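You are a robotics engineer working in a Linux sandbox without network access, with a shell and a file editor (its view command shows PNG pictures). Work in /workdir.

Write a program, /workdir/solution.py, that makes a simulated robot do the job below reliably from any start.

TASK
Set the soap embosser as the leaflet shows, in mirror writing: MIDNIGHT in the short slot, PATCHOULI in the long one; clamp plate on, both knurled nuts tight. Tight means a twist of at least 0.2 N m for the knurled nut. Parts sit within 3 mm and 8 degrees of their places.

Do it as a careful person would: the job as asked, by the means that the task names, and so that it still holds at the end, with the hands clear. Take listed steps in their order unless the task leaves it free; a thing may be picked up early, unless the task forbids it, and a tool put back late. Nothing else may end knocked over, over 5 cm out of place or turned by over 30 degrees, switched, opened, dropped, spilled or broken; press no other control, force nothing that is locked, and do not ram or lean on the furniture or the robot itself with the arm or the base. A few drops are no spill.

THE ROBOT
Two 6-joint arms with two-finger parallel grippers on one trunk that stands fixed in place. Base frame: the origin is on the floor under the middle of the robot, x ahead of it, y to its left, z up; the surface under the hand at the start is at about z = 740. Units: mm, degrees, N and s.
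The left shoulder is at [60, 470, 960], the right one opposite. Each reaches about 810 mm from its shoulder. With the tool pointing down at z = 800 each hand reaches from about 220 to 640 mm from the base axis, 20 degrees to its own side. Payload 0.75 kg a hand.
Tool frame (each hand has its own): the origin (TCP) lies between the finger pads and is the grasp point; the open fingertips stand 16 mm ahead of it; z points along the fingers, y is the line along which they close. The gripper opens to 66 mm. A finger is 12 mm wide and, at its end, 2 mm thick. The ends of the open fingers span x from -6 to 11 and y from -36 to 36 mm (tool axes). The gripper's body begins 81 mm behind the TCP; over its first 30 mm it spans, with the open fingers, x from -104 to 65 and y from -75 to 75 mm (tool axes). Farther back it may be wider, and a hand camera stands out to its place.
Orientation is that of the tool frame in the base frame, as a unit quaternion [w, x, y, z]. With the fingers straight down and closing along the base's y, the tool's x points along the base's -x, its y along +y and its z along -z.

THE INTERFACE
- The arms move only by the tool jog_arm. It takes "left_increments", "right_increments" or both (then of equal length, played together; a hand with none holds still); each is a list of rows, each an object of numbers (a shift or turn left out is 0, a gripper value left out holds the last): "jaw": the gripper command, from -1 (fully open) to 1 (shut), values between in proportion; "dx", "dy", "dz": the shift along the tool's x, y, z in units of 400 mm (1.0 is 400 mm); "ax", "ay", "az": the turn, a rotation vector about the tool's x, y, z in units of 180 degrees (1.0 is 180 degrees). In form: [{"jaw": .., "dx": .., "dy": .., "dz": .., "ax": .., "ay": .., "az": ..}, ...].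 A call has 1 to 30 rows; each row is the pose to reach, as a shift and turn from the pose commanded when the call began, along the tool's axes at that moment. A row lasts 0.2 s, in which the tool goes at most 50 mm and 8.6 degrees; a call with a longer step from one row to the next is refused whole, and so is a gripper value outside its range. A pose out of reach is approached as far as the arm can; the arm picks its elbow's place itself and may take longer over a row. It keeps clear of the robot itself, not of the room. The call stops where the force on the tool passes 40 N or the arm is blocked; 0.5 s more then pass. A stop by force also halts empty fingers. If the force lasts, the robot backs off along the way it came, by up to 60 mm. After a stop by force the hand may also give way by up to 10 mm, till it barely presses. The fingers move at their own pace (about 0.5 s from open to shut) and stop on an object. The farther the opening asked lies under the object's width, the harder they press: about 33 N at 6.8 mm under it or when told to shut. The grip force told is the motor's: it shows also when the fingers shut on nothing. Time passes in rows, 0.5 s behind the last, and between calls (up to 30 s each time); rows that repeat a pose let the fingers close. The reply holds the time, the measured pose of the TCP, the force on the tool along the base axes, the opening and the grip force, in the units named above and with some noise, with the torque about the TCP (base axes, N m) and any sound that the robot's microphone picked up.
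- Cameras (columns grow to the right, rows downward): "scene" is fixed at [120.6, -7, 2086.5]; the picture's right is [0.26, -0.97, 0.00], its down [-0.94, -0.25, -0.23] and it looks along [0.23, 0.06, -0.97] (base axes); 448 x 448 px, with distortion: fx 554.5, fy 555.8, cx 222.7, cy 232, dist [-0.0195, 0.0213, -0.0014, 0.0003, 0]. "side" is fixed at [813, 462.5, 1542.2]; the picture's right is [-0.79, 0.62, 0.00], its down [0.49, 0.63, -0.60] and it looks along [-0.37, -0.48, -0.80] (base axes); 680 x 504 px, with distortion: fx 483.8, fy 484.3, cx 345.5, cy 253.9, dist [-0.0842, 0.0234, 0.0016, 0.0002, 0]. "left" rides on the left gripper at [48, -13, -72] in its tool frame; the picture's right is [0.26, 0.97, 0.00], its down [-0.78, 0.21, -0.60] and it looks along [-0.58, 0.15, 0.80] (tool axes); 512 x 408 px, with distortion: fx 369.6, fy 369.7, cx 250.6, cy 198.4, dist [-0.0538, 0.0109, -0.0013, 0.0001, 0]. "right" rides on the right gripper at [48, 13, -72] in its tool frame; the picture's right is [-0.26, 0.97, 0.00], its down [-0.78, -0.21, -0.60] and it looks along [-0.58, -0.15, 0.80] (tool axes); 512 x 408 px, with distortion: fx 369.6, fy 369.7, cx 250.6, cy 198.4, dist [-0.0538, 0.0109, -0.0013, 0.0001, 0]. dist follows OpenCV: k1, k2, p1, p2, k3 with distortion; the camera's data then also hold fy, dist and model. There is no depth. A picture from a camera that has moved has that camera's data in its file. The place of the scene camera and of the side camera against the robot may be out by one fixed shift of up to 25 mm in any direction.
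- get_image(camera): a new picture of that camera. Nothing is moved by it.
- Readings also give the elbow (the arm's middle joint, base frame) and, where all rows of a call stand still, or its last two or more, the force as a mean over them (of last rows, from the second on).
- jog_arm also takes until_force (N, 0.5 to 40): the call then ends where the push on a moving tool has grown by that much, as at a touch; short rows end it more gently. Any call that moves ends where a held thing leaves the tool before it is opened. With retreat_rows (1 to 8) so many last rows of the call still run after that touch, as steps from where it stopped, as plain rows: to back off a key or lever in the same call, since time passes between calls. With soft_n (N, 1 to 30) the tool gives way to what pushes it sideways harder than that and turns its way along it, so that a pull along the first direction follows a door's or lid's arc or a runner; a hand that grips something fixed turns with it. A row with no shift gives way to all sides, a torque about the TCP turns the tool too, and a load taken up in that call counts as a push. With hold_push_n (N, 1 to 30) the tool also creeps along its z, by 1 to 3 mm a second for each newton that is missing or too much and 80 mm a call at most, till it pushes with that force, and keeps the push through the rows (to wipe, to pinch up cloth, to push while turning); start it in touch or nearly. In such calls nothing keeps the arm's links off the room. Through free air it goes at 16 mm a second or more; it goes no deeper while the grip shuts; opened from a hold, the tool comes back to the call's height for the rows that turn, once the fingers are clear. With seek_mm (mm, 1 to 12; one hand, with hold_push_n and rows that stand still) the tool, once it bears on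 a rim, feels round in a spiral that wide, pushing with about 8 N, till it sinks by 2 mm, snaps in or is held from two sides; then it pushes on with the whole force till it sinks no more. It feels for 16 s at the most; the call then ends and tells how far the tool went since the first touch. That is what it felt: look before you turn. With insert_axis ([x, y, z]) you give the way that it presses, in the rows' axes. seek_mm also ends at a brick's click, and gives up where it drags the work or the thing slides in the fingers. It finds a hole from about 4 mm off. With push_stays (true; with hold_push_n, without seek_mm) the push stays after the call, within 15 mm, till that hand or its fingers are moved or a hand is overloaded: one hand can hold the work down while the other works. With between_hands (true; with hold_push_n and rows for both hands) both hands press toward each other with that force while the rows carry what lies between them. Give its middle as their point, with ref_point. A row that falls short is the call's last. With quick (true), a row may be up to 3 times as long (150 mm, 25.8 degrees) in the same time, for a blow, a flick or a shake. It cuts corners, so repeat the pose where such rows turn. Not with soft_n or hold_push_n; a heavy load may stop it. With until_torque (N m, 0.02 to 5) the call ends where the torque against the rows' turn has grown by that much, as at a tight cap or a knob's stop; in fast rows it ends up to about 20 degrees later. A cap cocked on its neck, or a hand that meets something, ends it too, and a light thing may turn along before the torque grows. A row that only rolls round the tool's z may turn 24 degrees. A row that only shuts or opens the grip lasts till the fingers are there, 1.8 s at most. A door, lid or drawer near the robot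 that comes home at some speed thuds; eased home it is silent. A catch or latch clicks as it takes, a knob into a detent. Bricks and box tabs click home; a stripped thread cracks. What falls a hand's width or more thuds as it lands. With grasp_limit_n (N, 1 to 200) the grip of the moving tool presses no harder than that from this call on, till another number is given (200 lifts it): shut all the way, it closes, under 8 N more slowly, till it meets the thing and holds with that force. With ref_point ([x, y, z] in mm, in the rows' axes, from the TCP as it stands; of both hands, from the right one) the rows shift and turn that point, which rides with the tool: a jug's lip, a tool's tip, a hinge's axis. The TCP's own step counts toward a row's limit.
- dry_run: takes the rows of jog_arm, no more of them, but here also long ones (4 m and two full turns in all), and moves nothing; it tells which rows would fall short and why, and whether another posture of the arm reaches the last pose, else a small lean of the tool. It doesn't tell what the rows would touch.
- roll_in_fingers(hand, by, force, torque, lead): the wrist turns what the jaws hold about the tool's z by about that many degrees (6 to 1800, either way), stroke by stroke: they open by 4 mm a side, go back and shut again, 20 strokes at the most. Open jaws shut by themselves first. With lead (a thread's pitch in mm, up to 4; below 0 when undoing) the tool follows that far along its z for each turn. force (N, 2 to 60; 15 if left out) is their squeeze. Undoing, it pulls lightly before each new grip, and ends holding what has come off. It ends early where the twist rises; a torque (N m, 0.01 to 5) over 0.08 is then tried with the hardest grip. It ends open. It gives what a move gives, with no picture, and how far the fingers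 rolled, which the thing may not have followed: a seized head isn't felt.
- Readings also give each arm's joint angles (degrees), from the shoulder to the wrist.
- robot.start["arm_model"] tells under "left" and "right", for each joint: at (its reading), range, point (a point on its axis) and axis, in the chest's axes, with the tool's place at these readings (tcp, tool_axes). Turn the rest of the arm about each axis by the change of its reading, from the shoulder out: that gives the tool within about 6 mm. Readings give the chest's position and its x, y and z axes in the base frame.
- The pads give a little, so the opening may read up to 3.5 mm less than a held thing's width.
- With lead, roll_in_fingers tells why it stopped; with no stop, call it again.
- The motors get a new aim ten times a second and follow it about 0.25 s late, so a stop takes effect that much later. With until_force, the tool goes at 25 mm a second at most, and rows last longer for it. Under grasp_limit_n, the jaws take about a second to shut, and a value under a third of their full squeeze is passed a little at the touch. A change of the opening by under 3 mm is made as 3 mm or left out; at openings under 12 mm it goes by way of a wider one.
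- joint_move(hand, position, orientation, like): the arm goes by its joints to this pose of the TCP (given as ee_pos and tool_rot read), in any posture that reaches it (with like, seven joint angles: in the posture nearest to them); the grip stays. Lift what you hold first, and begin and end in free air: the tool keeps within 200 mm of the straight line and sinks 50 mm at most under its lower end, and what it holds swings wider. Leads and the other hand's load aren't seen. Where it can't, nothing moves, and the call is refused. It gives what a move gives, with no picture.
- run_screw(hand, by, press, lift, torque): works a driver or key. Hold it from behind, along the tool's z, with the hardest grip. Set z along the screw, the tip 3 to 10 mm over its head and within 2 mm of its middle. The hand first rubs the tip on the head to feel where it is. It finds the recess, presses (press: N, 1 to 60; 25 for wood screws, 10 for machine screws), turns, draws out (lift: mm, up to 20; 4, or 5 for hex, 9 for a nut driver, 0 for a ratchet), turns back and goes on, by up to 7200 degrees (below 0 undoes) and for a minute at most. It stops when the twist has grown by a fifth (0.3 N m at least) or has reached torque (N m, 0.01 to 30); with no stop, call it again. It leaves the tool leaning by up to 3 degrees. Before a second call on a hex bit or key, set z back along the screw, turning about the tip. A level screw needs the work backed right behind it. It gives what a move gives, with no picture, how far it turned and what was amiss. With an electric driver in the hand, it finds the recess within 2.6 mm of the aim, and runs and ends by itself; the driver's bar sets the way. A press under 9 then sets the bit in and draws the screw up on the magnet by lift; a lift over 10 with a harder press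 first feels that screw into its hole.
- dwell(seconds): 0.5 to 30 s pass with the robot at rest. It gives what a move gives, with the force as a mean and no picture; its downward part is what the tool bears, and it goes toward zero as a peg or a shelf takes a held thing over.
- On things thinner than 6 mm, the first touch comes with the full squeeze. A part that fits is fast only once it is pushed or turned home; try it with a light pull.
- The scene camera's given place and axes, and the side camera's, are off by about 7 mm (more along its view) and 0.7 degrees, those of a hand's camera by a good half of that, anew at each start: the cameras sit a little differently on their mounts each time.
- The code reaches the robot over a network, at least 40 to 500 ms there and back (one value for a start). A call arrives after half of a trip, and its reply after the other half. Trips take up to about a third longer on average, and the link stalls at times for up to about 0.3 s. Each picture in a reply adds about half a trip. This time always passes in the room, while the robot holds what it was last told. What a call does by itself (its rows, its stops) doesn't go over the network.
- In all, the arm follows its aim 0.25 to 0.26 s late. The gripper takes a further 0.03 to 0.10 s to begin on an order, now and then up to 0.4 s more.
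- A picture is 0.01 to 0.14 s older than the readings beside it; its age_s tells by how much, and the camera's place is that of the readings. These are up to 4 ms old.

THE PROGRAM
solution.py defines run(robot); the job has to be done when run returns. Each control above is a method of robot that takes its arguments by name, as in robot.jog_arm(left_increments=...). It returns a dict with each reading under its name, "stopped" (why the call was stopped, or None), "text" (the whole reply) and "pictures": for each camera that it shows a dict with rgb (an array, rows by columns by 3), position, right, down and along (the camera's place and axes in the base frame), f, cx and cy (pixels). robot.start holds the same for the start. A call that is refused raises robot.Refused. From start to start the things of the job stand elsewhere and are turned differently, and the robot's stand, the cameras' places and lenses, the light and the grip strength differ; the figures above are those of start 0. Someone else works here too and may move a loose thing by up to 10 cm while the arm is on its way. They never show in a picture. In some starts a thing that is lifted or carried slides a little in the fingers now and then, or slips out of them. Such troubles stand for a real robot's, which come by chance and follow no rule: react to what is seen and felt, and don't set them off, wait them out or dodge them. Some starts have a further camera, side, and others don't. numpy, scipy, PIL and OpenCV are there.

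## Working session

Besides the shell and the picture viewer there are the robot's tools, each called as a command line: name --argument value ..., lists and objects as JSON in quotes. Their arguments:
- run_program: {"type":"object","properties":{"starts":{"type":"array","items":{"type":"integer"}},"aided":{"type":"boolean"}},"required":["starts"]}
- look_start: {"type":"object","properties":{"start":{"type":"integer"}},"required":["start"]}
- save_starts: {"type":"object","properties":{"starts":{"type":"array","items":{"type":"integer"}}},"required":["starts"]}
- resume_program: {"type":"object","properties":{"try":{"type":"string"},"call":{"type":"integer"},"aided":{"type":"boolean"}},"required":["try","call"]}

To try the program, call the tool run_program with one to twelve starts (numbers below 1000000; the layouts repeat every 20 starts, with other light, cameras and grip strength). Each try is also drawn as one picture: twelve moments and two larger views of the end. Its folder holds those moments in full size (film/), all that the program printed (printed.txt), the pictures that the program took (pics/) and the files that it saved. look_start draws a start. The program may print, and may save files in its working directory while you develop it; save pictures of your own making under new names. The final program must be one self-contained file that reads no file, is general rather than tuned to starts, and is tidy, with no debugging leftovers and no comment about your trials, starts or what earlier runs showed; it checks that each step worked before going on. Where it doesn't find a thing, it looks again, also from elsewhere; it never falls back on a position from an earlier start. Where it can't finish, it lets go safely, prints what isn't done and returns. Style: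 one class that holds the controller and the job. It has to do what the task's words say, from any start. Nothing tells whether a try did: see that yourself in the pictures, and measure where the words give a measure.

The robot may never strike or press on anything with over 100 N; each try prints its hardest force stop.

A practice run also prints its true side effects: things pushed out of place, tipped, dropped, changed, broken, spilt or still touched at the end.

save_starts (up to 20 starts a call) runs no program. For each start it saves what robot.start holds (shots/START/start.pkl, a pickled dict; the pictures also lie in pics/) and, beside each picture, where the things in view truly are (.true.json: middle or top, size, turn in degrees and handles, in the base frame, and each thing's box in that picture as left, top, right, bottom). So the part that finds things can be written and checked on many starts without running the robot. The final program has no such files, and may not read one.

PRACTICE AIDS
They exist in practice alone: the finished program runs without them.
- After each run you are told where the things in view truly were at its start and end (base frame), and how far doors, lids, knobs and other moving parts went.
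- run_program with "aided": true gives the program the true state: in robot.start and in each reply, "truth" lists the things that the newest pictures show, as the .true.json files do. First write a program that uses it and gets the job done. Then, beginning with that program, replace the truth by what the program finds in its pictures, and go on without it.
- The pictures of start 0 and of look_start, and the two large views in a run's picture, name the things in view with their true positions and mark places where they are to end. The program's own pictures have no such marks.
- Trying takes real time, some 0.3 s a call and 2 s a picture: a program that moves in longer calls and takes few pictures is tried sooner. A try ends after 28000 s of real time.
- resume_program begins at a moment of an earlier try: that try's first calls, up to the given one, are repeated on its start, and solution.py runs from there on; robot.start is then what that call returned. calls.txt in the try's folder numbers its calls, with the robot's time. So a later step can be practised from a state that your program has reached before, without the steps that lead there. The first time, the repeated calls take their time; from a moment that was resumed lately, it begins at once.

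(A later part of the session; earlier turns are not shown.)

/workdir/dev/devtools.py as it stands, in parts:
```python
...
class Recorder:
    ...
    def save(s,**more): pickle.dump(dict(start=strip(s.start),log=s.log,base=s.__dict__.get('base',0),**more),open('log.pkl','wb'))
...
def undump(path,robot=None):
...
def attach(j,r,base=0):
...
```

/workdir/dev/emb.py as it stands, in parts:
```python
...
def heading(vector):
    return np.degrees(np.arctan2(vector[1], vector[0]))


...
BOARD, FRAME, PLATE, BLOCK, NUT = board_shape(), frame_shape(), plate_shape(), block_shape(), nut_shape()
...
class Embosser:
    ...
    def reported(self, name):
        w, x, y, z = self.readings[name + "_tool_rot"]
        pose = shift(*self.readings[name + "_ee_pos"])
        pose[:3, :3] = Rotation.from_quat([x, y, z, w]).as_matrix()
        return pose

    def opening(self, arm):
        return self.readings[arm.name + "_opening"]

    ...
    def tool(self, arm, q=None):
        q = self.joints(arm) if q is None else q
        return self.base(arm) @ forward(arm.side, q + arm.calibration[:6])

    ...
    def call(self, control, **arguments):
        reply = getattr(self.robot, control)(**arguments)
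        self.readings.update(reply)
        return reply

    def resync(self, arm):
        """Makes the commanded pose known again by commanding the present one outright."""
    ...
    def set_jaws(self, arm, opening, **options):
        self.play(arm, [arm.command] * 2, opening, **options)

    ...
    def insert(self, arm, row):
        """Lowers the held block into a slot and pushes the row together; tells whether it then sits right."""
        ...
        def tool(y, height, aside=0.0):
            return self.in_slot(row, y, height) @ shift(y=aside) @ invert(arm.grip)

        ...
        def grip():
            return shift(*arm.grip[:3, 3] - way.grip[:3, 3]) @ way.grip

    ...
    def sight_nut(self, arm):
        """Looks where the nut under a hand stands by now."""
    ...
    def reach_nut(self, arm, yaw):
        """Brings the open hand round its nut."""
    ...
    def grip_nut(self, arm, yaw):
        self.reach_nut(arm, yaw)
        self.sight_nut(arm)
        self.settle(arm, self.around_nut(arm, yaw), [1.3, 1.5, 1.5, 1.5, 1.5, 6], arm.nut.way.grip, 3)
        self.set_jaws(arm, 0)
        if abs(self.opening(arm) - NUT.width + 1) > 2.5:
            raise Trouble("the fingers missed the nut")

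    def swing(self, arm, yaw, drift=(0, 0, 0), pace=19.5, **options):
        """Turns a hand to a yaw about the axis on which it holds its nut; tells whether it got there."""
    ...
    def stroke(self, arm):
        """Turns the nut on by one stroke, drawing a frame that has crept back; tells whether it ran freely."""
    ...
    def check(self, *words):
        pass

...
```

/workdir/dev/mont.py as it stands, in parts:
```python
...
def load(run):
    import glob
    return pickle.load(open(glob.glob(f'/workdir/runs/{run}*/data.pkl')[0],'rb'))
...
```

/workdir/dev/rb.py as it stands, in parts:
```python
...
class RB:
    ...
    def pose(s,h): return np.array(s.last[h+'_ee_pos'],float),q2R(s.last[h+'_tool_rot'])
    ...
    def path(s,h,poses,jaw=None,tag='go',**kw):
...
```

```bash
cd /workdir && sed -n '596,853p' dev/emb.py
```

```text
class Trouble(Exception):
    """A step did not work out."""


class Embosser:
    """The robot's controller and the job."""

    # Joint offsets, the shoulder's shift and lean, the camera's shift and turn about the fingertips.
    CALIBRATION_DOUBT = np.array([1.5, 1, 1, 3, 3, 3, 6, 6, 5, 0.5, 0.5, 0.15, 0.15, 0.15, 0.4, 0.4, 0.4])
    # A joint sticks within a band about its aim. The band's middle, then its half width: each as a
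    # constant and as so much for 100 mm of the hand's lever on that joint.
    BAND = np.array([[0, 0, 0, 0, 0.1, 0], [0, 0.26, 0.14, 0.5, 0.4, 0],
                     [0.22, 0.1, 0.15, 0.2, 0.15, 0.28], [0, 0.135, 0.1, 0, 0, 0]])
    TILTS = (0, -12, 12, -20, 20, -28, 28, 34, -40, -45, 45, 50)
    MAP_CELL, MAP_MARGIN = 6.0, 720.0
    # How unwilling each joint is to make a fine correction.
    RELUCTANCE = np.array([6, 6, 3, 1.5, 1.5, 0.3])

    def __init__(self, robot):
        self.robot = robot
        self.readings = dict(robot.start)
        self.arms = {name: self.make_arm(name) for name in SIDES}
        self.board = self.frame = self.plate = self.battens = self.clutter = self.busy = None
        self.loose, self.rows, self.plate_on = [], {row: [] for row in WORDS}, False
        self.attempt, self.mishaps, self.lost, self.scans, self.rounds = None, [], [], 0, 0

    def make_arm(self, name):
        start = self.robot.start
        shoulder = shift(*np.round(start["chest position"]) + start["arm_model"][name]["point"][1])
        view = make_view(start["pictures"][name])
        mount = invert(self.reported(name)) @ view.camera
        return Record(name=name, side=SIDES[name], shoulder=shoulder, white=view.white,
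                      told_mount=mount, mount=mount, calibration=np.zeros(17),
                      command=None, in_step=False, opening=FULL_OPENING, held=None, grip=None, source=None, nut=None,
                      band=np.zeros(12), band_doubt=np.diag(np.repeat([0.2, 0.07], 6) ** 2))

    # Where the hands truly are.

    def reported(self, name):
        w, x, y, z = self.readings[name + "_tool_rot"]
        pose = shift(*self.readings[name + "_ee_pos"])
        pose[:3, :3] = Rotation.from_quat([x, y, z, w]).as_matrix()
        return pose

    def opening(self, arm):
        return self.readings[arm.name + "_opening"]

    def joints(self, arm):
        """The joint readings, their rounding mended with the help of the tool's pose."""
        q = np.delete(self.readings[arm.name + "_joint angles"], 2)
        slopes = 0.3 * jacobian(arm.side, q)
        miss = 0.3 * untwist(invert(arm.shoulder @ forward(arm.side, q)) @ self.reported(arm.name))
        return q + np.linalg.solve(slopes.T @ slopes + np.eye(6), slopes.T @ miss)

    def base(self, arm):
        return arm.shoulder @ twist(np.r_[arm.calibration[6:11], 0])

    def tool(self, arm, q=None):
        q = self.joints(arm) if q is None else q
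        return self.base(arm) @ forward(arm.side, q + arm.calibration[:6])

    def mount(self, arm):
        return shift(*TIP) @ twist(arm.calibration[11:]) @ shift(*-TIP) @ arm.mount

    def solve(self, arm, pose):
        return inverse(arm.side, invert(self.base(arm)) @ pose) - arm.calibration[:6]

    # Moving.

    def call(self, control, **arguments):
        reply = getattr(self.robot, control)(**arguments)
        self.readings.update(reply)
        return reply

    def resync(self, arm):
        """Makes the commanded pose known again by commanding the present one outright."""
        q = self.joints(arm)
        arm.command = q - self.lag(arm, q, 0)
        pose = arm.shoulder @ forward(arm.side, arm.command)
        x, y, z, w = Rotation.from_matrix(pose[:3, :3]).as_quat().tolist()
        try:
            self.call("joint_move", hand=arm.name, position=pose[:3, 3].tolist(), orientation=[w, x, y, z],
                      like=self.readings[arm.name + "_joint angles"])
        except self.robot.Refused:
            arm.command = q
        arm.in_step = True

    def play(self, arm, commands, opening=None, **options):
        """Sends joint commands as rows; tells whether they ran to their end."""
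        arm.opening = arm.opening if opening is None else float(np.clip(opening, 0, FULL_OPENING))
        for first in range(0, len(commands), 30):
            back, rows = invert(forward(arm.side, arm.command)), []
            for q in commands[first:first + 30]:
                step = untwist(back @ forward(arm.side, q)) / [400, 400, 400, 180, 180, 180]
                rows.append(dict(zip(("dx", "dy", "dz", "ax", "ay", "az"), step.tolist()),
                                 jaw=1 - 2 * arm.opening / FULL_OPENING))
            reply = self.call("jog_arm", **{arm.name + "_increments": rows}, **options)
            arm.command = q
            if reply["stopped"] or "short" in reply["text"]:
                arm.command, arm.in_step = self.joints(arm), False
                if arm.held and self.opening(arm) < arm.held.shape.width - 7:
                    raise Trouble("it slipped out of the fingers")
                return False
        return True

    def lag(self, arm, q, ways):
        """How far each joint stays off its aim while it moves in this way: up (1), down (-1) or not at all (0)."""
        slopes = jacobian(arm.side, q)
        levers = -(np.degrees(slopes[:3].T) + np.cross(slopes[3:].T, [0, 0, -110])) @ forward(arm.side, q)[2, :3] / 100
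        middle = self.BAND[0] + self.BAND[1] * levers + arm.band[:6]
        return middle - ways * (self.BAND[2] + self.BAND[3] * abs(levers) + arm.band[6:])

    def learn_lag(self, arm, ways):
        """Corrects the joints' bands by where a slow, free move has ended: one step of a Kalman filter."""
        q, moved = self.joints(arm), ways != 0
        scatter = np.linalg.solve(jacobian(arm.side, q), np.diag(np.repeat([0.35, 0.2], 3)))[moved]
        slopes = np.c_[np.eye(6), -np.diag(ways)][moved]
        spread = slopes @ arm.band_doubt @ slopes.T + scatter @ scatter.T + 0.05 ** 2 * np.eye(moved.sum())
        gain = arm.band_doubt @ slopes.T @ np.linalg.inv(spread)
        arm.band = (arm.band + gain @ (q - arm.command - self.lag(arm, q, ways))[moved]).clip(-0.6, 0.6)
        arm.band_doubt -= gain @ slopes @ arm.band_doubt

    def drive(self, arm, waypoints, pace=44.0, free=True, **options):
        """Moves through joint waypoints, so many mm a row, aiming each joint ahead by its lag."""
        commands, q, ways = [arm.command], self.joints(arm), np.zeros(6)
        change = min(0.15, 0.03 + 0.01 * abs(waypoints[-1] - q).max())
        arm.band_doubt += np.diag(np.repeat([change, change / 5], 6) ** 2)
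        for goal in waypoints:
            moving = abs(goal - q) > 0.03
            ways, goal = np.where(moving, np.sign(goal - q), ways), np.where(moving, goal, q)
            rows = self.rows_between(arm, q, goal, pace, min(8.0, pace / 2.5))
            lags = np.linspace(self.lag(arm, q, ways), self.lag(arm, goal, ways), len(rows) + 1)[1:]
            for row, lag in zip(rows, lags):
                commands += self.rows_between(arm, commands[-1], row - lag, 49, 8.5)
            q = goal
        done = self.play(arm, commands[1:] + commands[-1:] * (3 if pace > 20 else 1), **options)
        if done and free and pace < 20 and moving.any():
            self.learn_lag(arm, ways * moving)
        return done

    def slide(self, arm, *poses, pace=8.0, **options):
        """Moves the tool slowly along straight lines through some poses."""
        waypoints, last = [], self.tool(arm)
        for pose in poses:
            way = untwist(invert(last) @ pose)
            count = 1 + int(np.linalg.norm(way) / 14)
            waypoints += [self.solve(arm, last @ twist(way * (i + 1) / count)) for i in range(count)]
            last = pose
        return self.drive(arm, np.clip(waypoints, JOINT_LOW - 1, JOINT_HIGH + 1), pace, **options)

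    def settle(self, arm, pose, tolerance, point=np.eye(4), tries=5):
        """Brings the tool to a pose in small steps, by the wrist where it can, which moves most finely.

        The tolerance counts along and about the axes of a point that rides with the tool."""
        for tried in range(tries + 1):
            q = self.joints(arm)
            here = self.tool(arm, q) @ point
            miss = untwist(invert(here) @ pose @ point) / tolerance
            if abs(miss).max() < 1 or tried == tries:
                return abs(miss).max() < 1
            slopes = np.array([untwist(invert(here) @ self.tool(arm, q + step) @ point)
                               for step in 0.01 * np.eye(6)]).T / 0.01 / np.reshape(tolerance, (6, 1))
            step = np.linalg.solve(slopes.T @ slopes + np.diag(self.RELUCTANCE), slopes.T @ miss)
            self.drive(arm, [q + step], 8)

    @staticmethod
    def rows_between(arm, start, goal, pace, turn):
        count = 1
        while True:
            rows = np.linspace(start, goal, count + 1)
            poses = [forward(arm.side, q) for q in rows]
            steps = np.array([untwist(invert(a) @ b) for a, b in zip(poses, poses[1:])])
            load = max(np.linalg.norm(steps[:, :3], axis=1).max() / pace,
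                       np.linalg.norm(steps[:, 3:], axis=1).max() / turn)
            if load <= 1:
                return list(rows[1:])
            count = int(count * load) + 1

    def fitted(self):
        """The blocks in the slots and the nuts on the studs."""
        return self.rows[1] + self.rows[-1] + [arm.nut for arm in self.arms.values() if arm.nut]

    def obstacles(self):
        return [thing for thing in (self.board, self.frame, self.plate, self.battens) if thing] + self.loose + self.fitted()

    def crowding(self, points, things, room=3.0):
        """How badly some points crowd the table, the robot's body, the clutter and the given things."""
        gaps = [points[:, 2].min() - TABLE_Z, np.maximum(points[:, 0] - PLATFORM_X, points[:, 2] - PLATFORM_Z).min()]
        gaps += [np.hypot(*(points - arm.shoulder[:3, 3]).T[:2]).min() - COLUMN_RADIUS for arm in self.arms.values()]
        low = points[points[:, 2] < 800 + room]
        for thing in things:
            near = low[np.linalg.norm(low - thing.pose[:3, 3], axis=1) < thing.shape.radius + room]
            if len(near):
                gaps.append(distance(near, thing).min())
        cost = (np.clip(room - np.array(gaps), 0, None) ** 2).sum()
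        if self.clutter is not None:
            heights = sample(self.clutter, (points[:, 1::-1] + self.MAP_MARGIN) / self.MAP_CELL)
            cost += np.clip(TABLE_Z + heights - points[:, 2], 0, 30)[heights > 1].sum() / 150
        return cost

    def route(self, arm, goal, height):
        """Joint waypoints to a goal that keep the tool above a height on the way, as far as it can reach."""
        ends = [self.raised(arm, q, height) for q in (self.joints(arm), goal)]
        floors = np.linspace(*[self.tool(arm, q)[2, 3] for q in ends], 9)
        return [self.raised(arm, q, floor - 10) for q, floor in zip(np.linspace(*ends, 9), floors)] + [goal]

    def raised(self, arm, q, height):
        pose = self.tool(arm, q)
        if pose[2, 3] < height:
            q = np.clip(self.solve(arm, shift(z=height - pose[2, 3]) @ pose), JOINT_LOW, JOINT_HIGH)
        return q

    def travel(self, arm, pose, **options):
        """Goes to a pose over the lowest way that is clear."""
        if not arm.in_step:
            self.resync(arm)
        points, things, routes = hand_points(self.opening(arm)), without(self.obstacles(), arm.held), []
        if arm.held:
            points = np.vstack([points, place(arm.grip, arm.held.shape.points)])
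        for height in (835, 875, 920, 970):
            route = self.route(arm, self.solve(arm, pose), height)
            between = [q for a, b in zip(route[:-2], route[1:-1]) for q in np.linspace(a, b, 3)[1:]]
            cost = sum(self.crowding(place(self.tool(arm, q), points), things, 12) for q in between)
            routes.append((cost + height / 100, route))
            if cost < 0.5:
                break
        if not self.drive(arm, min(routes, key=lambda entry: entry[0])[1], **options):
            raise Trouble("the arm was stopped on its way")

    def park(self, arm):
        self.travel(arm, arm.shoulder @ shift(240, 20 * arm.side, 30) @ pointing(0, 0))

    # Looking.

    def look(self, arm):
        view = make_view(self.call("get_image", camera=arm.name)["pictures"][arm.name], arm.white)
        view.arm, view.matches = arm, []
        view.joints = inverse(arm.side, invert(arm.shoulder) @ view.camera @ invert(arm.told_mount))
        view.camera = self.mount(arm)
        sections = finger_sections(FINGER[:, 0], 2) + [0, self.opening(arm) / 2 + 0.6 * bool(arm.held), 0]
        blank_out(view, [np.linspace(a, b, 3).reshape(-1, 3) * [1, sign, 1]
                         for a, b in zip(sections, sections[1:]) for sign in (-1, 1)], 2)
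        view.free[:4] = view.free[-4:] = view.free[:, :4] = view.free[:, -4:] = 0
        view.camera = self.tool(arm, view.joints) @ self.mount(arm)
        return view

    def find_fingers(self, arm):
        """Learns how a hand's camera sits on its mount from where it sees the fingertips; tells whether it could."""
        view = make_view(self.call("get_image", camera=arm.name)["pictures"][arm.name], arm.white)
        view.camera, shape, steps = arm.told_mount, fingertips_shape(arm.side), np.arange(-14, 14.1, 0.4)
        poses = [shift(*TIP + depth * view.camera[:3, 2]) for depth in np.arange(-24, 24.1, 1)]
        guesses = search_edges(shape, poses, grid(steps, steps) @ view.camera[:3, :3].T, [view], [], 3)
        found = max((fit(shape, guess, [view], [2, 2, 2, 0.4, 0.4, 0.4], (5, 3, 2, 2)) for guess in guesses),
                    key=lambda found: found.score)
        self.note("fingers", arm.name, found.score, untwist(invert(shift(*TIP)) @ found.pose))
        if found.score > 0.7:
            arm.mount = shift(*TIP) @ invert(found.pose) @ arm.told_mount
        return found.score > 0.7
```

```bash
cd /workdir && sed -n '1309,1415p' dev/emb.py; sed -n '160,222p' dev/emb.py
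```

```text
    # Taking and leaving things.

    def set_jaws(self, arm, opening, **options):
        self.play(arm, [arm.command] * 2, opening, **options)

    def confirm(self, thing, view):
        """Takes over a thing's pose from a near view, and its letter too if that is clear."""
        found = self.refind(thing, view)
        self.note("confirm", found.score, found.count, reading(found), untwist(invert(thing.pose) @ found.pose))
        if found.score < 0.4:
            self.lost.append(thing.pose[:3, 3])
            raise Trouble("it is not where it should be")
        thing.pose = found.pose
        if reading(found):
            thing.letters = found.letters

    def approach(self, thing, grasp):
        self.use(grasp.arm)
        self.attempt = swivelled(thing.pose, grasp.skew) @ invert(grasp.grip)
        self.travel(grasp.arm, backed_off(self.attempt, 38), opening=FULL_OPENING)
        self.confirm(thing, self.look(grasp.arm))

    def pick(self, thing, grasp):
        arm = grasp.arm
        thing.pose = swivelled(thing.pose, grasp.skew)
        grip = grip_on(thing.shape, thing.pose, grasp.grip[1, :3], grasp.tilt)
        tool, tip = thing.pose @ invert(grip), shift(*TIP)
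        self.slide(arm, backed_off(tool, 20), opening=width_along(thing.shape, grip[1]) + 8 + abs(grasp.skew) / 3)
        self.settle(arm, backed_off(tool, 20), [1.5, 1, 2, 2, 2, 2], tip, 2)
        self.slide(arm, tool)
        self.settle(arm, tool, [1.2, 1, 1.2, 2, 2, 2], tip, 2)
        self.note("at", untwist(invert(tool) @ self.tool(arm)))
        self.set_jaws(arm, 0)
        arm.held, arm.source, arm.grip = thing, thing.pose, invert(self.tool(arm)) @ thing.pose
        arm.grip = shift(arm.grip[0, 3] - grip[0, 3], 0, arm.grip[2, 3] - grip[2, 3]) @ grip
        self.slide(arm, shift(z=45) @ tool, pace=15)
        self.check_grip(arm)
        self.attempt = None

    def check_grip(self, arm):
        """Looks how the held thing lies in the fingers; gives the view."""
        thing, view = arm.held, self.look(arm)
        if abs(self.opening(arm) - width_along(thing.shape, arm.grip[1]) + 1.5) > 3.5:
            raise Trouble("it is not in the fingers as it should be")
        tool, steps = self.tool(arm, view.joints), np.arange(-7, 7.1, 0.4)
        found = fit(thing.shape, tool @ arm.grip, [view], [1, 0.4, 1, 0.5, 2, 0.5], (7, 5, 3, 2), axes=tool)
        self.note("grip", self.opening(arm), found.score, found.count, untwist(invert(tool) @ found.pose @ invert(arm.grip) @ shift(*TIP)) - [*TIP, 0, 0, 0])
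        if found.score < 0.6:
            offsets = grid(steps, [0], steps) @ tool[:3, :3].T
            guess, = search_edges(thing.shape, [tool @ arm.grip], offsets, [view], [], 1)
            slid = fit(thing.shape, guess, [view], [1, 0.4, 1, 0.5, 2, 0.5], (4, 3, 2), axes=tool)
            self.note("slid", slid.score, untwist(invert(tool) @ slid.pose @ invert(arm.grip) @ shift(*TIP)) - [*TIP, 0, 0, 0])
            if slid.score > found.score + 0.15:
                found = slid
        if found.score > 0.3:
            arm.grip = invert(tool) @ found.pose
        thing.pose = tool @ arm.grip
        return view

    def release(self, arm):
        """Lets go where the hand is, draws back and looks."""
        thing, tool = arm.held, self.tool(arm)
        thing.pose, arm.held = tool @ arm.grip, None
        self.set_jaws(arm, self.opening(arm) + 8)
        self.slide(arm, backed_off(tool, 38))
        self.set_jaws(arm, FULL_OPENING)
        return self.look(arm)

    def put_down(self, arm, pose):
        thing = arm.held
        self.travel(arm, shift(z=35) @ pose @ invert(arm.grip))
        self.check_grip(arm)
        tool = pose @ invert(arm.grip)
        self.slide(arm, shift(z=4) @ tool)
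        self.settle(arm, shift(z=4) @ tool, [2, 2, 1, 2, 2, 4], arm.grip, 2)
        self.slide(arm, shift(z=-0.5) @ tool, pace=4, free=False)
        view = self.release(arm)
        thing.pose = shift(*thing.pose[:2, 3] - pose[:2, 3]) @ pose
        self.confirm(thing, view)

    def free_hand(self, arm):
        """Puts back what a hand holds, lets go of what it grips and draws it out of the work."""
        if not arm.in_step:
            self.resync(arm)
        if arm.held and self.opening(arm) > 4:
            tool = shift(z=1) @ arm.source @ invert(arm.grip)
            self.travel(arm, shift(z=35) @ tool)
            self.slide(arm, tool, free=False)
            self.release(arm)
        elif arm.held:
            self.lost += [point * [1, 1, 0] + [0, 0, BOARD_Z] for point in (arm.source[:3, 3], self.tool(arm)[:3, 3])]
        arm.held = None
        if self.tool(arm)[2, 3] < 815:
            self.set_jaws(arm, self.opening(arm) + 10)
            self.slide(arm, backed_off(self.tool(arm), 40))
        self.set_jaws(arm, FULL_OPENING)
        self.park(arm)

    def clear(self, base):
        """Sets aside whatever lies loose on the frame or on the plate."""
        for thing in sorted(self.loose, key=lambda thing: -thing.pose[1, 3]):
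            if (abs(place(invert(base.pose), thing.pose[:3, 3])[:2]) < base.shape.face[2, :2]).all():
                grasp = self.plan(thing, lambda arm, grip: 0, (1, 2))
                self.approach(thing, grasp)
                self.pick(thing, grasp)
                self.put_down(grasp.arm, grasp.stop)

SLOT_HALF = {1: 57.3, -1: 64.3}
BLOCK_WIDTH, FOOT_WIDTH, FOOT_HEIGHT, BLOCK_HEIGHT = 14.0, 19.0, 5.8, 27.0
PLATE_WIDTH, PLATE_THICKNESS = 60.0, 4.0
NUT_RADIUS, NUT_HEAD, NUT_HEIGHT = 12.5, 8.8, 11.9


def board_shape():
    top, bottom = rectangle(120, 280, 0), rectangle(120, 280, TABLE_Z - BOARD_Z)
    return make_shape(outline(top, bottom), [(top, bottom)], 12, face=top, holes=[])


def frame_shape():
    top, bottom = rectangle(32, 118, 0), rectangle(32, 118, -FRAME_HEIGHT)
    slots = [rectangle(10.8, half, 0, row * SLOT_X) for row, half in SLOT_HALF.items()]
    studs = [(circle(3, 0, y, 6), circle(3, STUD_HEIGHT, y, 6)) for y in (-STUD_Y, STUD_Y)]
    return make_shape(outline(top, *slots), [(top, bottom)] + studs, 5, face=top, holes=[], core=np.zeros((1, 3)),
                      turns=range(-4, 5))


def plate_shape():
    top, bottom = rectangle(PLATE_WIDTH / 2, 116, 0), rectangle(PLATE_WIDTH / 2, 116, -PLATE_THICKNESS)
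    windows = [rectangle(7.65, half - 0.25, 0, row * SLOT_X) for row, half in SLOT_HALF.items()]
    bores = [circle(3.7, 0, y) for y in (-STUD_Y, STUD_Y)]
    return make_shape(outline(top, *windows, *bores), [(top, bottom)], 3.5, face=top, holes=windows,
                      core=np.zeros((1, 3)), width=PLATE_WIDTH, hold=(0, 0, -4.5),
                      closings=circle(1, 0, corners=2), turns=range(-4, 5))


def block_shape():
    """A letter block about its middle: x runs along the word, y up the letter, z towards the letter."""
    body, foot, top = BLOCK_WIDTH / 2, FOOT_WIDTH / 2, BLOCK_HEIGHT / 2
    sole, instep = rectangle(body, foot, -top), rectangle(body, foot, FOOT_HEIGHT - top)
    ankle, shoulder = rectangle(body, body, FOOT_HEIGHT - top), rectangle(body, body, top - 2.2)
    crown = rectangle(body - 0.8, body - 0.8, top)
    edges = outline(sole, shoulder, crown) + outline(instep, ankle)[::2] + [*zip(sole, instep), *zip(ankle, shoulder)]
    attitudes = [turn_z(yaw) for yaw in range(0, 180, 10)]
    attitudes += [turn_z(yaw) @ turn_y(tilt) @ turn_z(roll) for yaw in range(0, 360, 10)
                  for tilt, roll in ((90, 0), (97, 90))]
    return make_shape(edges, [(sole, instep), (ankle, shoulder, crown)], 3.5, attitudes=attitudes,
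                      core=grid((-2, 2), (-2, 2), (-4, 2, 8)), width=BLOCK_WIDTH, hold=(0, 0, 1.2),
                      closings=np.r_[np.eye(3), -np.eye(3)], turns=(-20, -10, 0, 10, 20))


def nut_shape():
    """A knurled nut about the middle of its head, the collar below."""
    top, bottom = circle(NUT_RADIUS, NUT_HEAD / 2, corners=28), circle(NUT_RADIUS, -NUT_HEAD / 2, corners=28)
    neck, sole = [circle(7.9, z, corners=14) for z in (-NUT_HEAD / 2, NUT_HEAD / 2 - NUT_HEIGHT)]
    attitudes = [np.eye(4), turn_y(180)] + [turn_z(yaw) @ turn_y(tilt) for yaw in range(0, 360, 20)
                                            for tilt in (15, 30, 45, 60, 90, 150)]
    return make_shape(outline(top, bottom, sole, circle(3.3, NUT_HEAD / 2, corners=10)),
                      [(top, bottom), (neck, sole)], 3.5, attitudes=attitudes, core=circle(7, 0),
                      width=2 * NUT_RADIUS, hold=(0, 0, -3.5), closings=circle(1, 0, corners=24), turns=(0,))


def stud_shape():
    """A stud from the plate's top up, as it is outlined for a camera that stands along x."""
    top = STUD_HEIGHT - PLATE_THICKNESS
    foot, shoulder, crown = circle(3, 0), circle(3, top - 1), circle(2, top)
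    return make_shape([(foot[i], shoulder[i]) for i in (3, 9)] + outline(crown) + outline(shoulder)[3:9],
                      [(foot, shoulder, crown)], 0.8)


def battens_shape():
```

```bash
cd /workdir && ls runs | tail -22 | tr '\n' ' '; echo; ls runs/017*16*/ck_*.pkl | sed 's/.*ck_//; s/.pkl//' | sort -n | tr '\n' ' '; cat dev/devtools.py; cat dev/tlog.py dev/tq.py | head -40
```

```text
011_start1 012_start1 013_start1 014_start1 014_start10 014_start5 014_start6 015_start10 016_start0 016_start11 016_start12 016_start14 016_start16 016_start18 016_start2 016_start4 016_start8 016_start9 017_start16 017_start18 017_start4 017_start9 
83 109 201 290 554 615 931 1030 1085 1192 1250 1340 1489 1547 1650 1708 1839 1897 2086 2147 import pickle, time, traceback, json, glob, os, sys
import numpy as np, cv2
np.set_printoptions(precision=2,suppress=True,linewidth=200)
def strip(r):
    r=dict(r)
    if 'pictures' in r: r['pictures']={c:{k:v for k,v in p.items() if k!='rgb'} for c,p in r['pictures'].items()}
    return r
class Recorder:
    def __init__(s,robot):
        s.robot=robot; s.start=robot.start; s.Refused=robot.Refused; s.log=[]; s.job=None
    def __getattr__(s,name):
        if name.startswith('__'): raise AttributeError(name)
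        def f(**kw):
            t=time.time(); r=getattr(s.robot,name)(**kw)
            why=[fr.name for fr in traceback.extract_stack()[-8:-2]]
            s.log.append(dict(name=name,kw=kw,reply=strip(r),real=time.time()-t,why=why)); return r
        return f
    def save(s,**more): pickle.dump(dict(start=strip(s.start),log=s.log,base=s.__dict__.get('base',0),**more),open('log.pkl','wb'))
def rundir(run):
    return sorted(glob.glob(f'/workdir/runs/{run}'))[0]
class Replay:
    "gives back the recorded replies in order"
    class Refused(Exception): pass
    def __init__(s,run):
        s.dir=rundir(run); s.data=pickle.load(open(s.dir+'/log.pkl','rb')); s.log=s.data['log']; s.i=0
        s.start=s.data['start']
        nums=sorted(int(os.path.basename(f).split('_')[0]) for f in glob.glob(s.dir+'/pics/*.png')); nums=[n for n in nums if n>0]
        s.num=dict(zip([i for i,l in enumerate(s.log) if l['name']=='get_image'],nums))
        for c,p in s.start['pictures'].items(): p['rgb']=s.pic(0,c)
    def pic(s,n,c): return np.ascontiguousarray(cv2.imread(f'{s.dir}/pics/{n:03d}_{c}.png')[...,::-1])
    def reply(s,i):
        r=dict(s.log[i]['reply'])
        if r.get('pictures'): r['pictures']={c:{**p,'rgb':s.pic(s.num[i],c)} for c,p in r['pictures'].items()}
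        return r
    def __getattr__(s,name):
        if name.startswith('__'): raise AttributeError(name)
        def f(**kw):
            if s.i>=len(s.log): raise EOFError
            if s.strict:
                assert s.log[s.i]['name']==name,(s.i,s.log[s.i]['name'],name)
                s.i+=1; return s.reply(s.i-1)
            k=s.i
            while k<len(s.log) and s.log[k]['name']!='get_image': k+=1
            if name=='get_image':
                if k>=len(s.log): raise EOFError
                s.i=k+1; return s.reply(k)
            k-=1
            while s.log[k]['name']=='get_image': k-=1
            return s.reply(k)
        return f
    strict=False

import io
def _shapes():
    import emb
    return {n:getattr(emb,n) for n in ('BOARD','FRAME','PLATE','BLOCK','NUT','BATTENS')}
def dump(job,path,**more):
    S={id(v):k for k,v in _shapes().items()}
    class P(pickle.Pickler):
        def persistent_id(s,o): return S.get(id(o))
    P(open(path,'wb')).dump({**{k:v for k,v in job.__dict__.items() if k!='robot' and not callable(v)},'readings':strip(job.readings),**more})
def undump(path,robot=None):
    import emb
    S=_shapes()
    class U(pickle.Unpickler):
        def persistent_load(s,k): return S[k]
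    j=emb.Embosser.__new__(emb.Embosser); j.__dict__.update(attempt=None,mishaps=[],lost=[],rounds=0,scans=0); j.__dict__.update(U(open(path,'rb')).load()); j.robot=robot
    for a in j.arms.values():
        if not hasattr(a,'told_mount'): a.told_mount=a.mount; a.mount=a.mount@emb.twist(a.calibration[11:]); a.calibration=np.r_[a.calibration[:11],np.zeros(6)]
    if robot is not None: j.readings.update(robot.start)
    return j

def attach(j,r,base=0):
    "notes to a file, numbered by call"
    f=open('notes.txt','w')
    def fmt(w):
        if isinstance(w,(float,np.floating)): return '%.2f'%w
        if isinstance(w,np.ndarray): return '['+' '.join('%.1f'%a for a in w.ravel())+']'
        return str(w)
    r.base=base
    def note(*w): print(base+len(r.log),*map(fmt,w),file=f,flush=True)
    def check(name=''):
        note('CHECK',name); dump(j,f'ck_{base+len(r.log)}.pkl',views=None); r.save()
    j.note=note; j.check=check
import sys,re
run,lo,hi=sys.argv[1],int(sys.argv[2]),int(sys.argv[3]); line=''; on=False; last={}
for l in open(f'/workdir/runs/{run}/notes.txt'):
    w=l.split(); k=w[1]; b=re.findall(r'\[([^\]]*)\]',l)
    if not lo<=int(w[0])<=hi: continue
    if k=='nut': last[w[2]]='%s(%s)'%(w[2][0],','.join('%.0f'%float(x) for x in b[0].split()[:2])+' z'+b[0].split()[2])
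    elif k=='stroke': line+=' '+' '.join(last.values())+('%.0f'%float(w[4]))+('' if w[2]=='True' else '!'); last={}
    elif k=='tighten': line+='\n   %s %s T open%s drag%.0f [%s]'%(w[0],' '.join(last.values()),w[2][:4],float(w[3]),b[0].replace('.0','')); last={}
    elif k=='CHECK' and ('tightening' in l) or k in('TROUBLE','stays'): line+='\n'+l.strip()[:70]
print(line)
import sys; sys.path.insert(0,'/workdir/dev')
from dv import *
for run in sys.argv[1:]:
    run,_,rng=run.partition(':'); lo,hi=map(int,(rng or '0-9999').split('-'))
    d=pickle.load(open(rundir(run)+'/log.pkl','rb')); line=''; ops=''; prev=None; b=d.get('base',0)
    for i,l in enumerate(d['log']):
        r=l['reply']; w=l['why']; n='left' if 'left_increments' in l['kw'] else 'right'
        if lo<=i+1+b<=hi and w[-3:-1]==['swing','drive'] and w[-4] in('stroke','tighten'):
            q=r[n+'_tool_rot']; z=Rotation.from_quat([*q[1:],q[0]]).as_matrix()[:,2]; t=100*np.dot(r[n+'_wrist_torque'],z)/z[2]
            if w[-4]=='tighten' and prev!=i-1: line+=ops+'\n T%d %s F%.0f:'%(i+1+b,n[0],r[n+'_grasp_force']); ops='  |'
            if w[-4]=='stroke' and ops: line+=ops+'\n'; ops=''
            line+=' %.0f%s'%(t,'!' if r['stopped'] else ''); prev=i
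            if w[-4]=='tighten': ops+=' %.0f'%(10*(r[n+'_opening']-24))
    print(run,line+ops)
```

```bash
cd /workdir && export OMP_NUM_THREADS=1; python dev/tlog.py 017_start16 290 620 | cut -c1-330 | head -16; python dev/tq.py 017_start16:290-620 | cut -c1-200 | head -14
```

```text
290 CHECK tightening the right nut l(-2,2 z2.8) r(-6,3 z4.7)9 r(-8,3 z4.7)8 r(-10,4 z4.6)5 r(-12,4 z4.5)13 r(-13,3 z4.1)11 r(-15,3 z3.9)10 r(-17,4 z3.7)10 r(-18,3 z3.6)11 r(-19,4 z3.4)8 r(-23,4 z3.2)9 r(-25,4 z2.8)9 r(-28,4 z2.5)11 r(-31,4 z2.4)12 r(-33,5 z2.0)9 r(-36,6 z1.9)14 r(-38,6 z1.7)19 r(-38,6 z1.4)12 r(-39,6 z0.7)12 r(-
   486 r(-46,5 z0.1) T open24.3 drag11 [19 15 10 4 -6 -7 -3 10 16 12 10 9 2 -5 2]
   506 r(-47,6 z0.1) T open24.5 drag11 [16 16 10 8 2 -1 -15 3 9 17 18 9 10 -2 -5]
   528 r(-49,7 z0.2) T open24.7 drag11 [10 16 13 8 5 2 -7 2 15 19 13 5 5 0 -3]
   551 r(-50,7 z0.2) T open24.7 drag11 [11 20 14 6 4 0 -5 2 11 24 15 9 11 2 0]
554 TROUBLE the nut did not get tight
609 stays left 0.71 0.71 [-1.2 -0.6 1.9]
609 stays right 0.82 0.82 [0.1 -1.0 -2.6]
615 CHECK tightening the right nut
017_start16  -2 -2 -2 9 4 6 3 4 1 4 6 13 13 -1 10 12 10 10 10 6 21 -8!
 T472 r F23: 27 25 19 13 2 0 -3 19 30 20 16 17 11 1 13  | 3 7 9 11 9 7 3 3 5 9 11 11 9 5 3
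 T492 r F23: 21 19 17 9 8 3 -16 16 23 26 24 15 18 -3 -4  | 3 5 9 11 11 9 5 3 5 5 9 11 9 7 5
 T514 r F23: 13 25 17 14 7 7 -7 7 17 25 17 12 4 1 -6  | 3 5 7 9 11 9 7 3 3 5 9 11 11 9 7
 T537 r F23: 19 26 14 12 7 4 -2 5 20 33 24 15 21 11 11  | 3 5 5 9 11 9 9 5 3 5 9 9 11 9 7
```

```bash
cd /workdir && cat > solution.py <<'E'
import sys; sys.path.insert(0,'/workdir/dev')
import emb, devtools, traceback
from emb import *
def run(robot):
    r=devtools.Recorder(robot); j=devtools.undump('/workdir/runs/017_start16/ck_615.pkl',r); devtools.attach(j,r,615)
    try:
        for a in j.arms.values():
            j.reach_nut(a,(a.nut.way.first+a.nut.way.last)/2)
            rep=j.call('get_image',camera=a.name)
            print(a.name,a.nut.way.grip[0,2],[t.get('name') for t in rep.get('truth',[])])
            print([t for t in rep.get('truth',[]) if 'nut' in str(t.get('name'))])
    except Exception: traceback.print_exc(file=sys.stdout,limit=-2)
    r.save()
E
```

```text
(no output)
```

resume_program --try "runs/017_start16" --call 615 --aided true

```text
start 16: the program ran to its end; ended at 1194 s after 8 calls; force stops 0; side effects: none; picture: runs/018_start16/film.png
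truly, at the start (base frame, mm): clamp plate middle [342.0, 156.0, 762.0], turned -90.0 degrees; letter m block middle [522.0, 38.0, 762.0], turned 75.0 degrees; letter i block middle [248.0, 165.0, 747.0], turned 23.0 degrees; letter d block middle [519.0, 242.0, 762.0], turned -75.0 degrees; letter n block middle [505.0, -110.0, 762.0], turned -66.0 degrees; letter i block middle [546.0, 310.0, 754.0], turned -79.0 degrees; letter g block middle [268.0, 333.0, 754.0], turned 116.0 degrees; letter h block middle [466.0, 342.0, 762.0], turned 99.0 degrees; letter t block middle [497.0, -80.0, 762.0], turned -81.0 degrees; letter p block middle [265.0, 39.0, 754.0], turned -70.0 degrees; letter a block middle [354.0, 430.0, 762.0], turned 125.0 degrees; letter t block middle [538.0, -2.0, 754.0], turned -149.0 degrees; letter c block middle [540.0, 146.0, 754.0], turned 158.0 degrees; letter h block middle [246.0, 283.0, 748.0], turned 17.0 degrees; letter o block middle [255.0, 117.0, 747.0], turned 128.0 degrees; letter u block middle [323.0, -8.0, 762.0], turned -147.0 degrees
truly, at the end (base frame, mm): clamp plate middle [422.0, 155.0, 764.0], turned -104.0 degrees; letter m block middle [552.0, 23.0, 747.0], turned -108.0 degrees; letter i block middle [248.0, 165.0, 747.0], turned 23.0 degrees; letter d block middle [514.0, 240.0, 762.0], turned -76.0 degrees; letter n block middle [495.0, -112.0, 762.0], turned -67.0 degrees; letter i block middle [546.0, 310.0, 754.0], turned -79.0 degrees; letter g block middle [268.0, 333.0, 754.0], turned 116.0 degrees; letter h block middle [463.0, 341.0, 762.0], turned 97.0 degrees; letter t block middle [487.0, -81.0, 762.0], turned -82.0 degrees; letter p block middle [259.0, 40.0, 754.0], turned -71.0 degrees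; letter a block middle [353.0, 433.0, 762.0], turned 123.0 degrees; letter t block middle [538.0, -2.0, 754.0], turned -150.0 degrees; letter c block middle [540.0, 146.0, 754.0], turned 158.0 degrees; letter h block middle [246.0, 283.0, 748.0], turned 17.0 degrees; letter o block middle [255.0, 117.0, 747.0], turned 128.0 degrees; letter u block middle [315.0, -6.0, 762.0], turned -149.0 degrees
left 0.0 ['clamp plate', 'letter m block', 'letter i block', 'letter d block', 'letter n block', 'letter i block', 'letter g block', 'letter h block', 'letter t block', 'letter p block', 'letter a block', 'letter t block', 'letter c block', 'letter h block', 'letter o block', 'letter u block']
[]
right -0.559192903470747 ['clamp plate', 'letter m block', 'letter i block', 'letter d block', 'letter n block', 'letter i block', 'letter g block', 'letter h block', 'letter t block', 'letter p block', 'letter a block', 'letter t block', 'letter c block', 'letter h block', 'letter o block', 'letter u block']
[]
```

```bash
cd /workdir && cat > solution.py <<'E'
import sys; sys.path.insert(0,'/workdir/dev')
import emb, devtools, traceback
from emb import *
def run(robot):
    r=devtools.Recorder(robot); j=devtools.undump('/workdir/runs/017_start16/ck_615.pkl',r); devtools.attach(j,r,615)
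    L,R=j.arms['left'],j.arms['right']
    def tz(a):
        z=j.reported(a.name)[:3,2]; return np.dot(j.readings[a.name+'_wrist_torque'],z)/z[2]
    try:
        j.grip_nut(R,(R.nut.way.first+R.nut.way.last)/2)
        mid=(L.nut.way.first+L.nut.way.last)/2
        for k in range(3):
            j.grip_nut(L,mid)
            rep=j.call('roll_in_fingers',hand='left',by=1080,force=15,torque=0.2,lead=1.0)
            print(rep['stopped'],'|',rep['text'][:420].replace('\n',' / '))
            L.in_step=False; L.opening=j.opening(L)
            j.set_jaws(L,NUT.width+12) if L.in_step else (j.resync(L),j.set_jaws(L,NUT.width+12))
            j.check('rolled')
            if 'twist' in rep['text'] or rep['stopped']: break
        j.reach_nut(L,mid); j.sight_nut(L); j.check('done')
    except Exception: traceback.print_exc(file=sys.stdout,limit=-2)
    r.save()
E
```

```text
(no output)
```

resume_program --try "runs/017_start16" --call 615

```text
start 16: the program ran to its end; ended at 1425 s after 38 calls; force stops 0; side effects: st nut1 is still touched; picture: runs/019_start16/film.png
truly, at the start (base frame, mm): clamp plate middle [342.0, 156.0, 762.0], turned -90.0 degrees; letter m block middle [522.0, 38.0, 762.0], turned 75.0 degrees; letter i block middle [248.0, 165.0, 747.0], turned 23.0 degrees; letter d block middle [519.0, 242.0, 762.0], turned -75.0 degrees; letter n block middle [505.0, -110.0, 762.0], turned -66.0 degrees; letter i block middle [546.0, 310.0, 754.0], turned -79.0 degrees; letter g block middle [268.0, 333.0, 754.0], turned 116.0 degrees; letter h block middle [466.0, 342.0, 762.0], turned 99.0 degrees; letter t block middle [497.0, -80.0, 762.0], turned -81.0 degrees; letter p block middle [265.0, 39.0, 754.0], turned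 -70.0 degrees; letter a block middle [354.0, 430.0, 762.0], turned 125.0 degrees; letter t block middle [538.0, -2.0, 754.0], turned -149.0 degrees; letter c block middle [540.0, 146.0, 754.0], turned 158.0 degrees; letter h block middle [246.0, 283.0, 748.0], turned 17.0 degrees; letter o block middle [255.0, 117.0, 747.0], turned 128.0 degrees; letter u block middle [323.0, -8.0, 762.0], turned -147.0 degrees
truly, at the end (base frame, mm): clamp plate middle [427.0, 155.0, 764.0], turned -108.0 degrees; letter m block middle [552.0, 23.0, 747.0], turned -108.0 degrees; letter i block middle [248.0, 165.0, 747.0], turned 23.0 degrees; letter d block middle [513.0, 241.0, 762.0], turned -77.0 degrees; letter n block middle [494.0, -111.0, 762.0], turned -67.0 degrees; letter i block middle [546.0, 310.0, 754.0], turned -79.0 degrees; letter g block middle [268.0, 333.0, 754.0], turned 116.0 degrees; letter h block middle [462.0, 342.0, 762.0], turned 97.0 degrees; letter t block middle [486.0, -81.0, 762.0], turned -82.0 degrees; letter p block middle [258.0, 41.0, 754.0], turned -73.0 degrees; letter a block middle [354.0, 434.0, 762.0], turned 123.0 degrees; letter t block middle [538.0, -2.0, 754.0], turned -150.0 degrees; letter c block middle [540.0, 146.0, 754.0], turned 158.0 degrees; letter h block middle [246.0, 283.0, 748.0], turned 17.0 degrees; letter o block middle [255.0, 117.0, 747.0], turned 128.0 degrees; letter l block middle [394.0, -42.0, 762.0], turned -103.0 degrees
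None | t: 1264.4 / left_ee_pos: [447.4, 255.2, 784.0] / left_tool_rot: [-0.025, 0.971, -0.238, -0.008] / left_contact_force: [1.7, 0.6, 0.4] / left_mean force: [1.08, -0.52, 0.48] / left_wrist_torque: [-0.01, 0.05, -0.01] / left_opening: 65.9 / left_grasp_force: 0.1 / left_joint angles: [30.2, 34.2, 0.0, 95.5, -3.2, 52.0, -175.4] / left_elbow: [248.0, 361.0, 1175.0] / right_ee_pos: [392.1, 54.5, 785.4] / right_tool_rot: [0.279, -0.333, 0.897, 0.
None | t: 1339.3 / left_ee_pos: [446.9, 257.3, 784.4] / left_tool_rot: [-0.056, 0.96, -0.274, 0.0] / left_contact_force: [0.6, -1.3, -1.3] / left_mean force: [0.76, -0.06, -0.13] / left_wrist_torque: [-0.07, -0.05, 0.05] / left_opening: 65.7 / left_grasp_force: 0.0 / left_joint angles: [31.6, 34.0, 0.0, 95.9, -7.9, 52.1, -175.4] / left_elbow: [244.9, 356.0, 1175.0] / right_ee_pos: [391.8, 54.8, 785.4] / right_tool_rot: [0.279, -0.334, 0.897, 0.0
None | t: 1419.9 / left_ee_pos: [454.9, 250.9, 786.9] / left_tool_rot: [-0.087, 0.945, -0.315, 0.018] / left_contact_force: [0.7, 0.0, 1.2] / left_mean force: [-0.01, 0.44, 1.53] / left_wrist_torque: [0.03, 0.06, -0.02] / left_opening: 65.2 / left_grasp_force: 0.0 / left_joint angles: [33.5, 34.6, 0.0, 94.5, -12.9, 52.1, -175.4] / left_elbow: [243.0, 349.0, 1173.2] / right_ee_pos: [392.6, 54.6, 785.3] / right_tool_rot: [0.278, -0.331, 0.898, 0.0
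```

```bash
cd /workdir && cat > t.py <<'E'
import pickle
d=pickle.load(open('/workdir/runs/019_start16/log.pkl','rb'))
for i,l in enumerate(d['log']):
    if l['name']=='roll_in_fingers':
        t=l['reply']['text'].split('\n'); print(i+616,[x for x in t if not x.startswith(('left_','right_','chest','t:'))])
E
python t.py; cat runs/019_start16/notes.txt | cut -c1-100
```

```text
628 ['fingers rolled: 320.0', 'strokes: 4']
638 ['fingers rolled: 341.0', 'strokes: 4']
648 ['fingers rolled: 241.0', 'strokes: 4']
617 nut right 0.71 [-50.7 7.4 -0.1]
619 nut right 0.80 [-50.8 7.6 -0.1]
623 nut left 0.66 [-1.8 1.4 3.2]
625 nut left 0.63 [-1.8 1.7 3.0]
630 CHECK rolled
633 nut left 0.67 [-0.3 1.7 2.4]
640 CHECK rolled
643 nut left 0.67 [2.0 1.5 1.7]
650 CHECK rolled
653 nut left 0.75 [8.9 -0.5 0.4]
653 CHECK done
```

```bash
cd /workdir && cat > solution.py <<'E'
import sys; sys.path.insert(0,'/workdir/dev')
import emb, devtools, traceback
from emb import *
def run(robot):
    r=devtools.Recorder(robot); j=devtools.undump('/workdir/runs/019_start16/ck_653.pkl',r); devtools.attach(j,r,653)
    L,R=j.arms['left'],j.arms['right']
    def tz(a):
        z=j.reported(a.name)[:3,2]; return 100*np.dot(j.readings[a.name+'_wrist_torque'],z)/z[2]
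    def yaw(a): return heading((invert(a.nut.pose) @ j.tool(a) @ a.nut.way.grip)[:, 0])
    try:
        L.nut.seat[:2]=L.nut.pose[:2,3]
        for k in range(8):
            if not j.stroke(L): break
        print('strokes',k+1)
        j.check('seated')
        mid=(L.nut.way.first+L.nut.way.last)/2
        for pace in (8,19.5):
          for th in (0.16,0.20,0.23,0.26,0.30):
            j.grip_nut(L,mid+35); y0=yaw(L)
            done=j.swing(L,mid-35,pace=pace,until_torque=th)
            print(pace,th,done,'turned %.0f'%((y0-yaw(L))%360),'tz %.0f'%tz(L),'open',j.opening(L),j.readings['stopped'])
            if not L.in_step: j.resync(L)
            j.set_jaws(L,NUT.width+12)
        j.check('done')
    except Exception: traceback.print_exc(file=sys.stdout,limit=-2)
    r.save()
E
```

```text
(no output)
```

resume_program --try "runs/019_start16" --call 653

```text
start 16: the program ran to its end; ended at 1659 s after 115 calls; force stops 0; side effects: st plate is still touched; st nut1 is still touched; st nut0 is still touched; picture: runs/020_start16/film.png
truly, at the start (base frame, mm): clamp plate middle [342.0, 156.0, 762.0], turned -90.0 degrees; letter m block middle [522.0, 38.0, 762.0], turned 75.0 degrees; letter i block middle [248.0, 165.0, 747.0], turned 23.0 degrees; letter d block middle [519.0, 242.0, 762.0], turned -75.0 degrees; letter n block middle [505.0, -110.0, 762.0], turned -66.0 degrees; letter i block middle [546.0, 310.0, 754.0], turned -79.0 degrees; letter g block middle [268.0, 333.0, 754.0], turned 116.0 degrees; letter h block middle [466.0, 342.0, 762.0], turned 99.0 degrees; letter t block middle [497.0, -80.0, 762.0], turned -81.0 degrees; letter p block middle [265.0, 39.0, 754.0], turned -70.0 degrees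; letter a block middle [354.0, 430.0, 762.0], turned 125.0 degrees; letter t block middle [538.0, -2.0, 754.0], turned -149.0 degrees; letter c block middle [540.0, 146.0, 754.0], turned 158.0 degrees; letter h block middle [246.0, 283.0, 748.0], turned 17.0 degrees; letter o block middle [255.0, 117.0, 747.0], turned 128.0 degrees; letter u block middle [323.0, -8.0, 762.0], turned -147.0 degrees
truly, at the end (base frame, mm): clamp plate middle [444.0, 152.0, 764.0], turned -115.0 degrees; letter m block middle [552.0, 23.0, 747.0], turned -108.0 degrees; letter i block middle [248.0, 165.0, 747.0], turned 23.0 degrees; letter d block middle [555.0, 238.0, 748.0], turned 6.0 degrees; letter n block middle [494.0, -111.0, 762.0], turned -67.0 degrees; letter i block middle [546.0, 310.0, 754.0], turned -79.0 degrees; letter g block middle [268.0, 333.0, 754.0], turned 116.0 degrees; letter h block middle [463.0, 342.0, 762.0], turned 97.0 degrees; letter t block middle [486.0, -81.0, 762.0], turned -82.0 degrees; letter p block middle [258.0, 41.0, 754.0], turned -73.0 degrees; letter a block middle [354.0, 434.0, 762.0], turned 123.0 degrees; letter t block middle [538.0, -2.0, 754.0], turned -150.0 degrees; letter c block middle [540.0, 146.0, 754.0], turned 158.0 degrees; letter h block middle [246.0, 283.0, 748.0], turned 17.0 degrees; letter o block middle [255.0, 117.0, 747.0], turned 128.0 degrees; letter l block middle [394.0, -42.0, 762.0], turned -103.0 degrees
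strokes 8
8 0.16 False turned 3 tz -9 open 24.3 stopped in row 3 (left hand): the torque grew by the amount asked; the commanded pose is now the measured one
8 0.2 False turned 56 tz -5 open 0.0 stopped in row 24 (left hand): the held thing left the tool; the commanded pose is now the measured one
8 0.23 False turned 8 tz -7 open 24.5 stopped in row 5 (left hand): the torque grew by the amount asked; the commanded pose is now the measured one
8 0.26 False turned 71 tz -4 open 0.0 stopped in row 30 (left hand): the held thing left the tool; the commanded pose is now the measured one
Traceback (most recent call last):
  File "solution.py", line 19, in run
    j.grip_nut(L,mid+35); y0=yaw(L)
    ~~~~~~~~~~^^^^^^^^^^
  File "/workdir/dev/emb.py", line 1812, in grip_nut
    raise Trouble("the fingers missed the nut")
emb.Trouble: the fingers missed the nut
```

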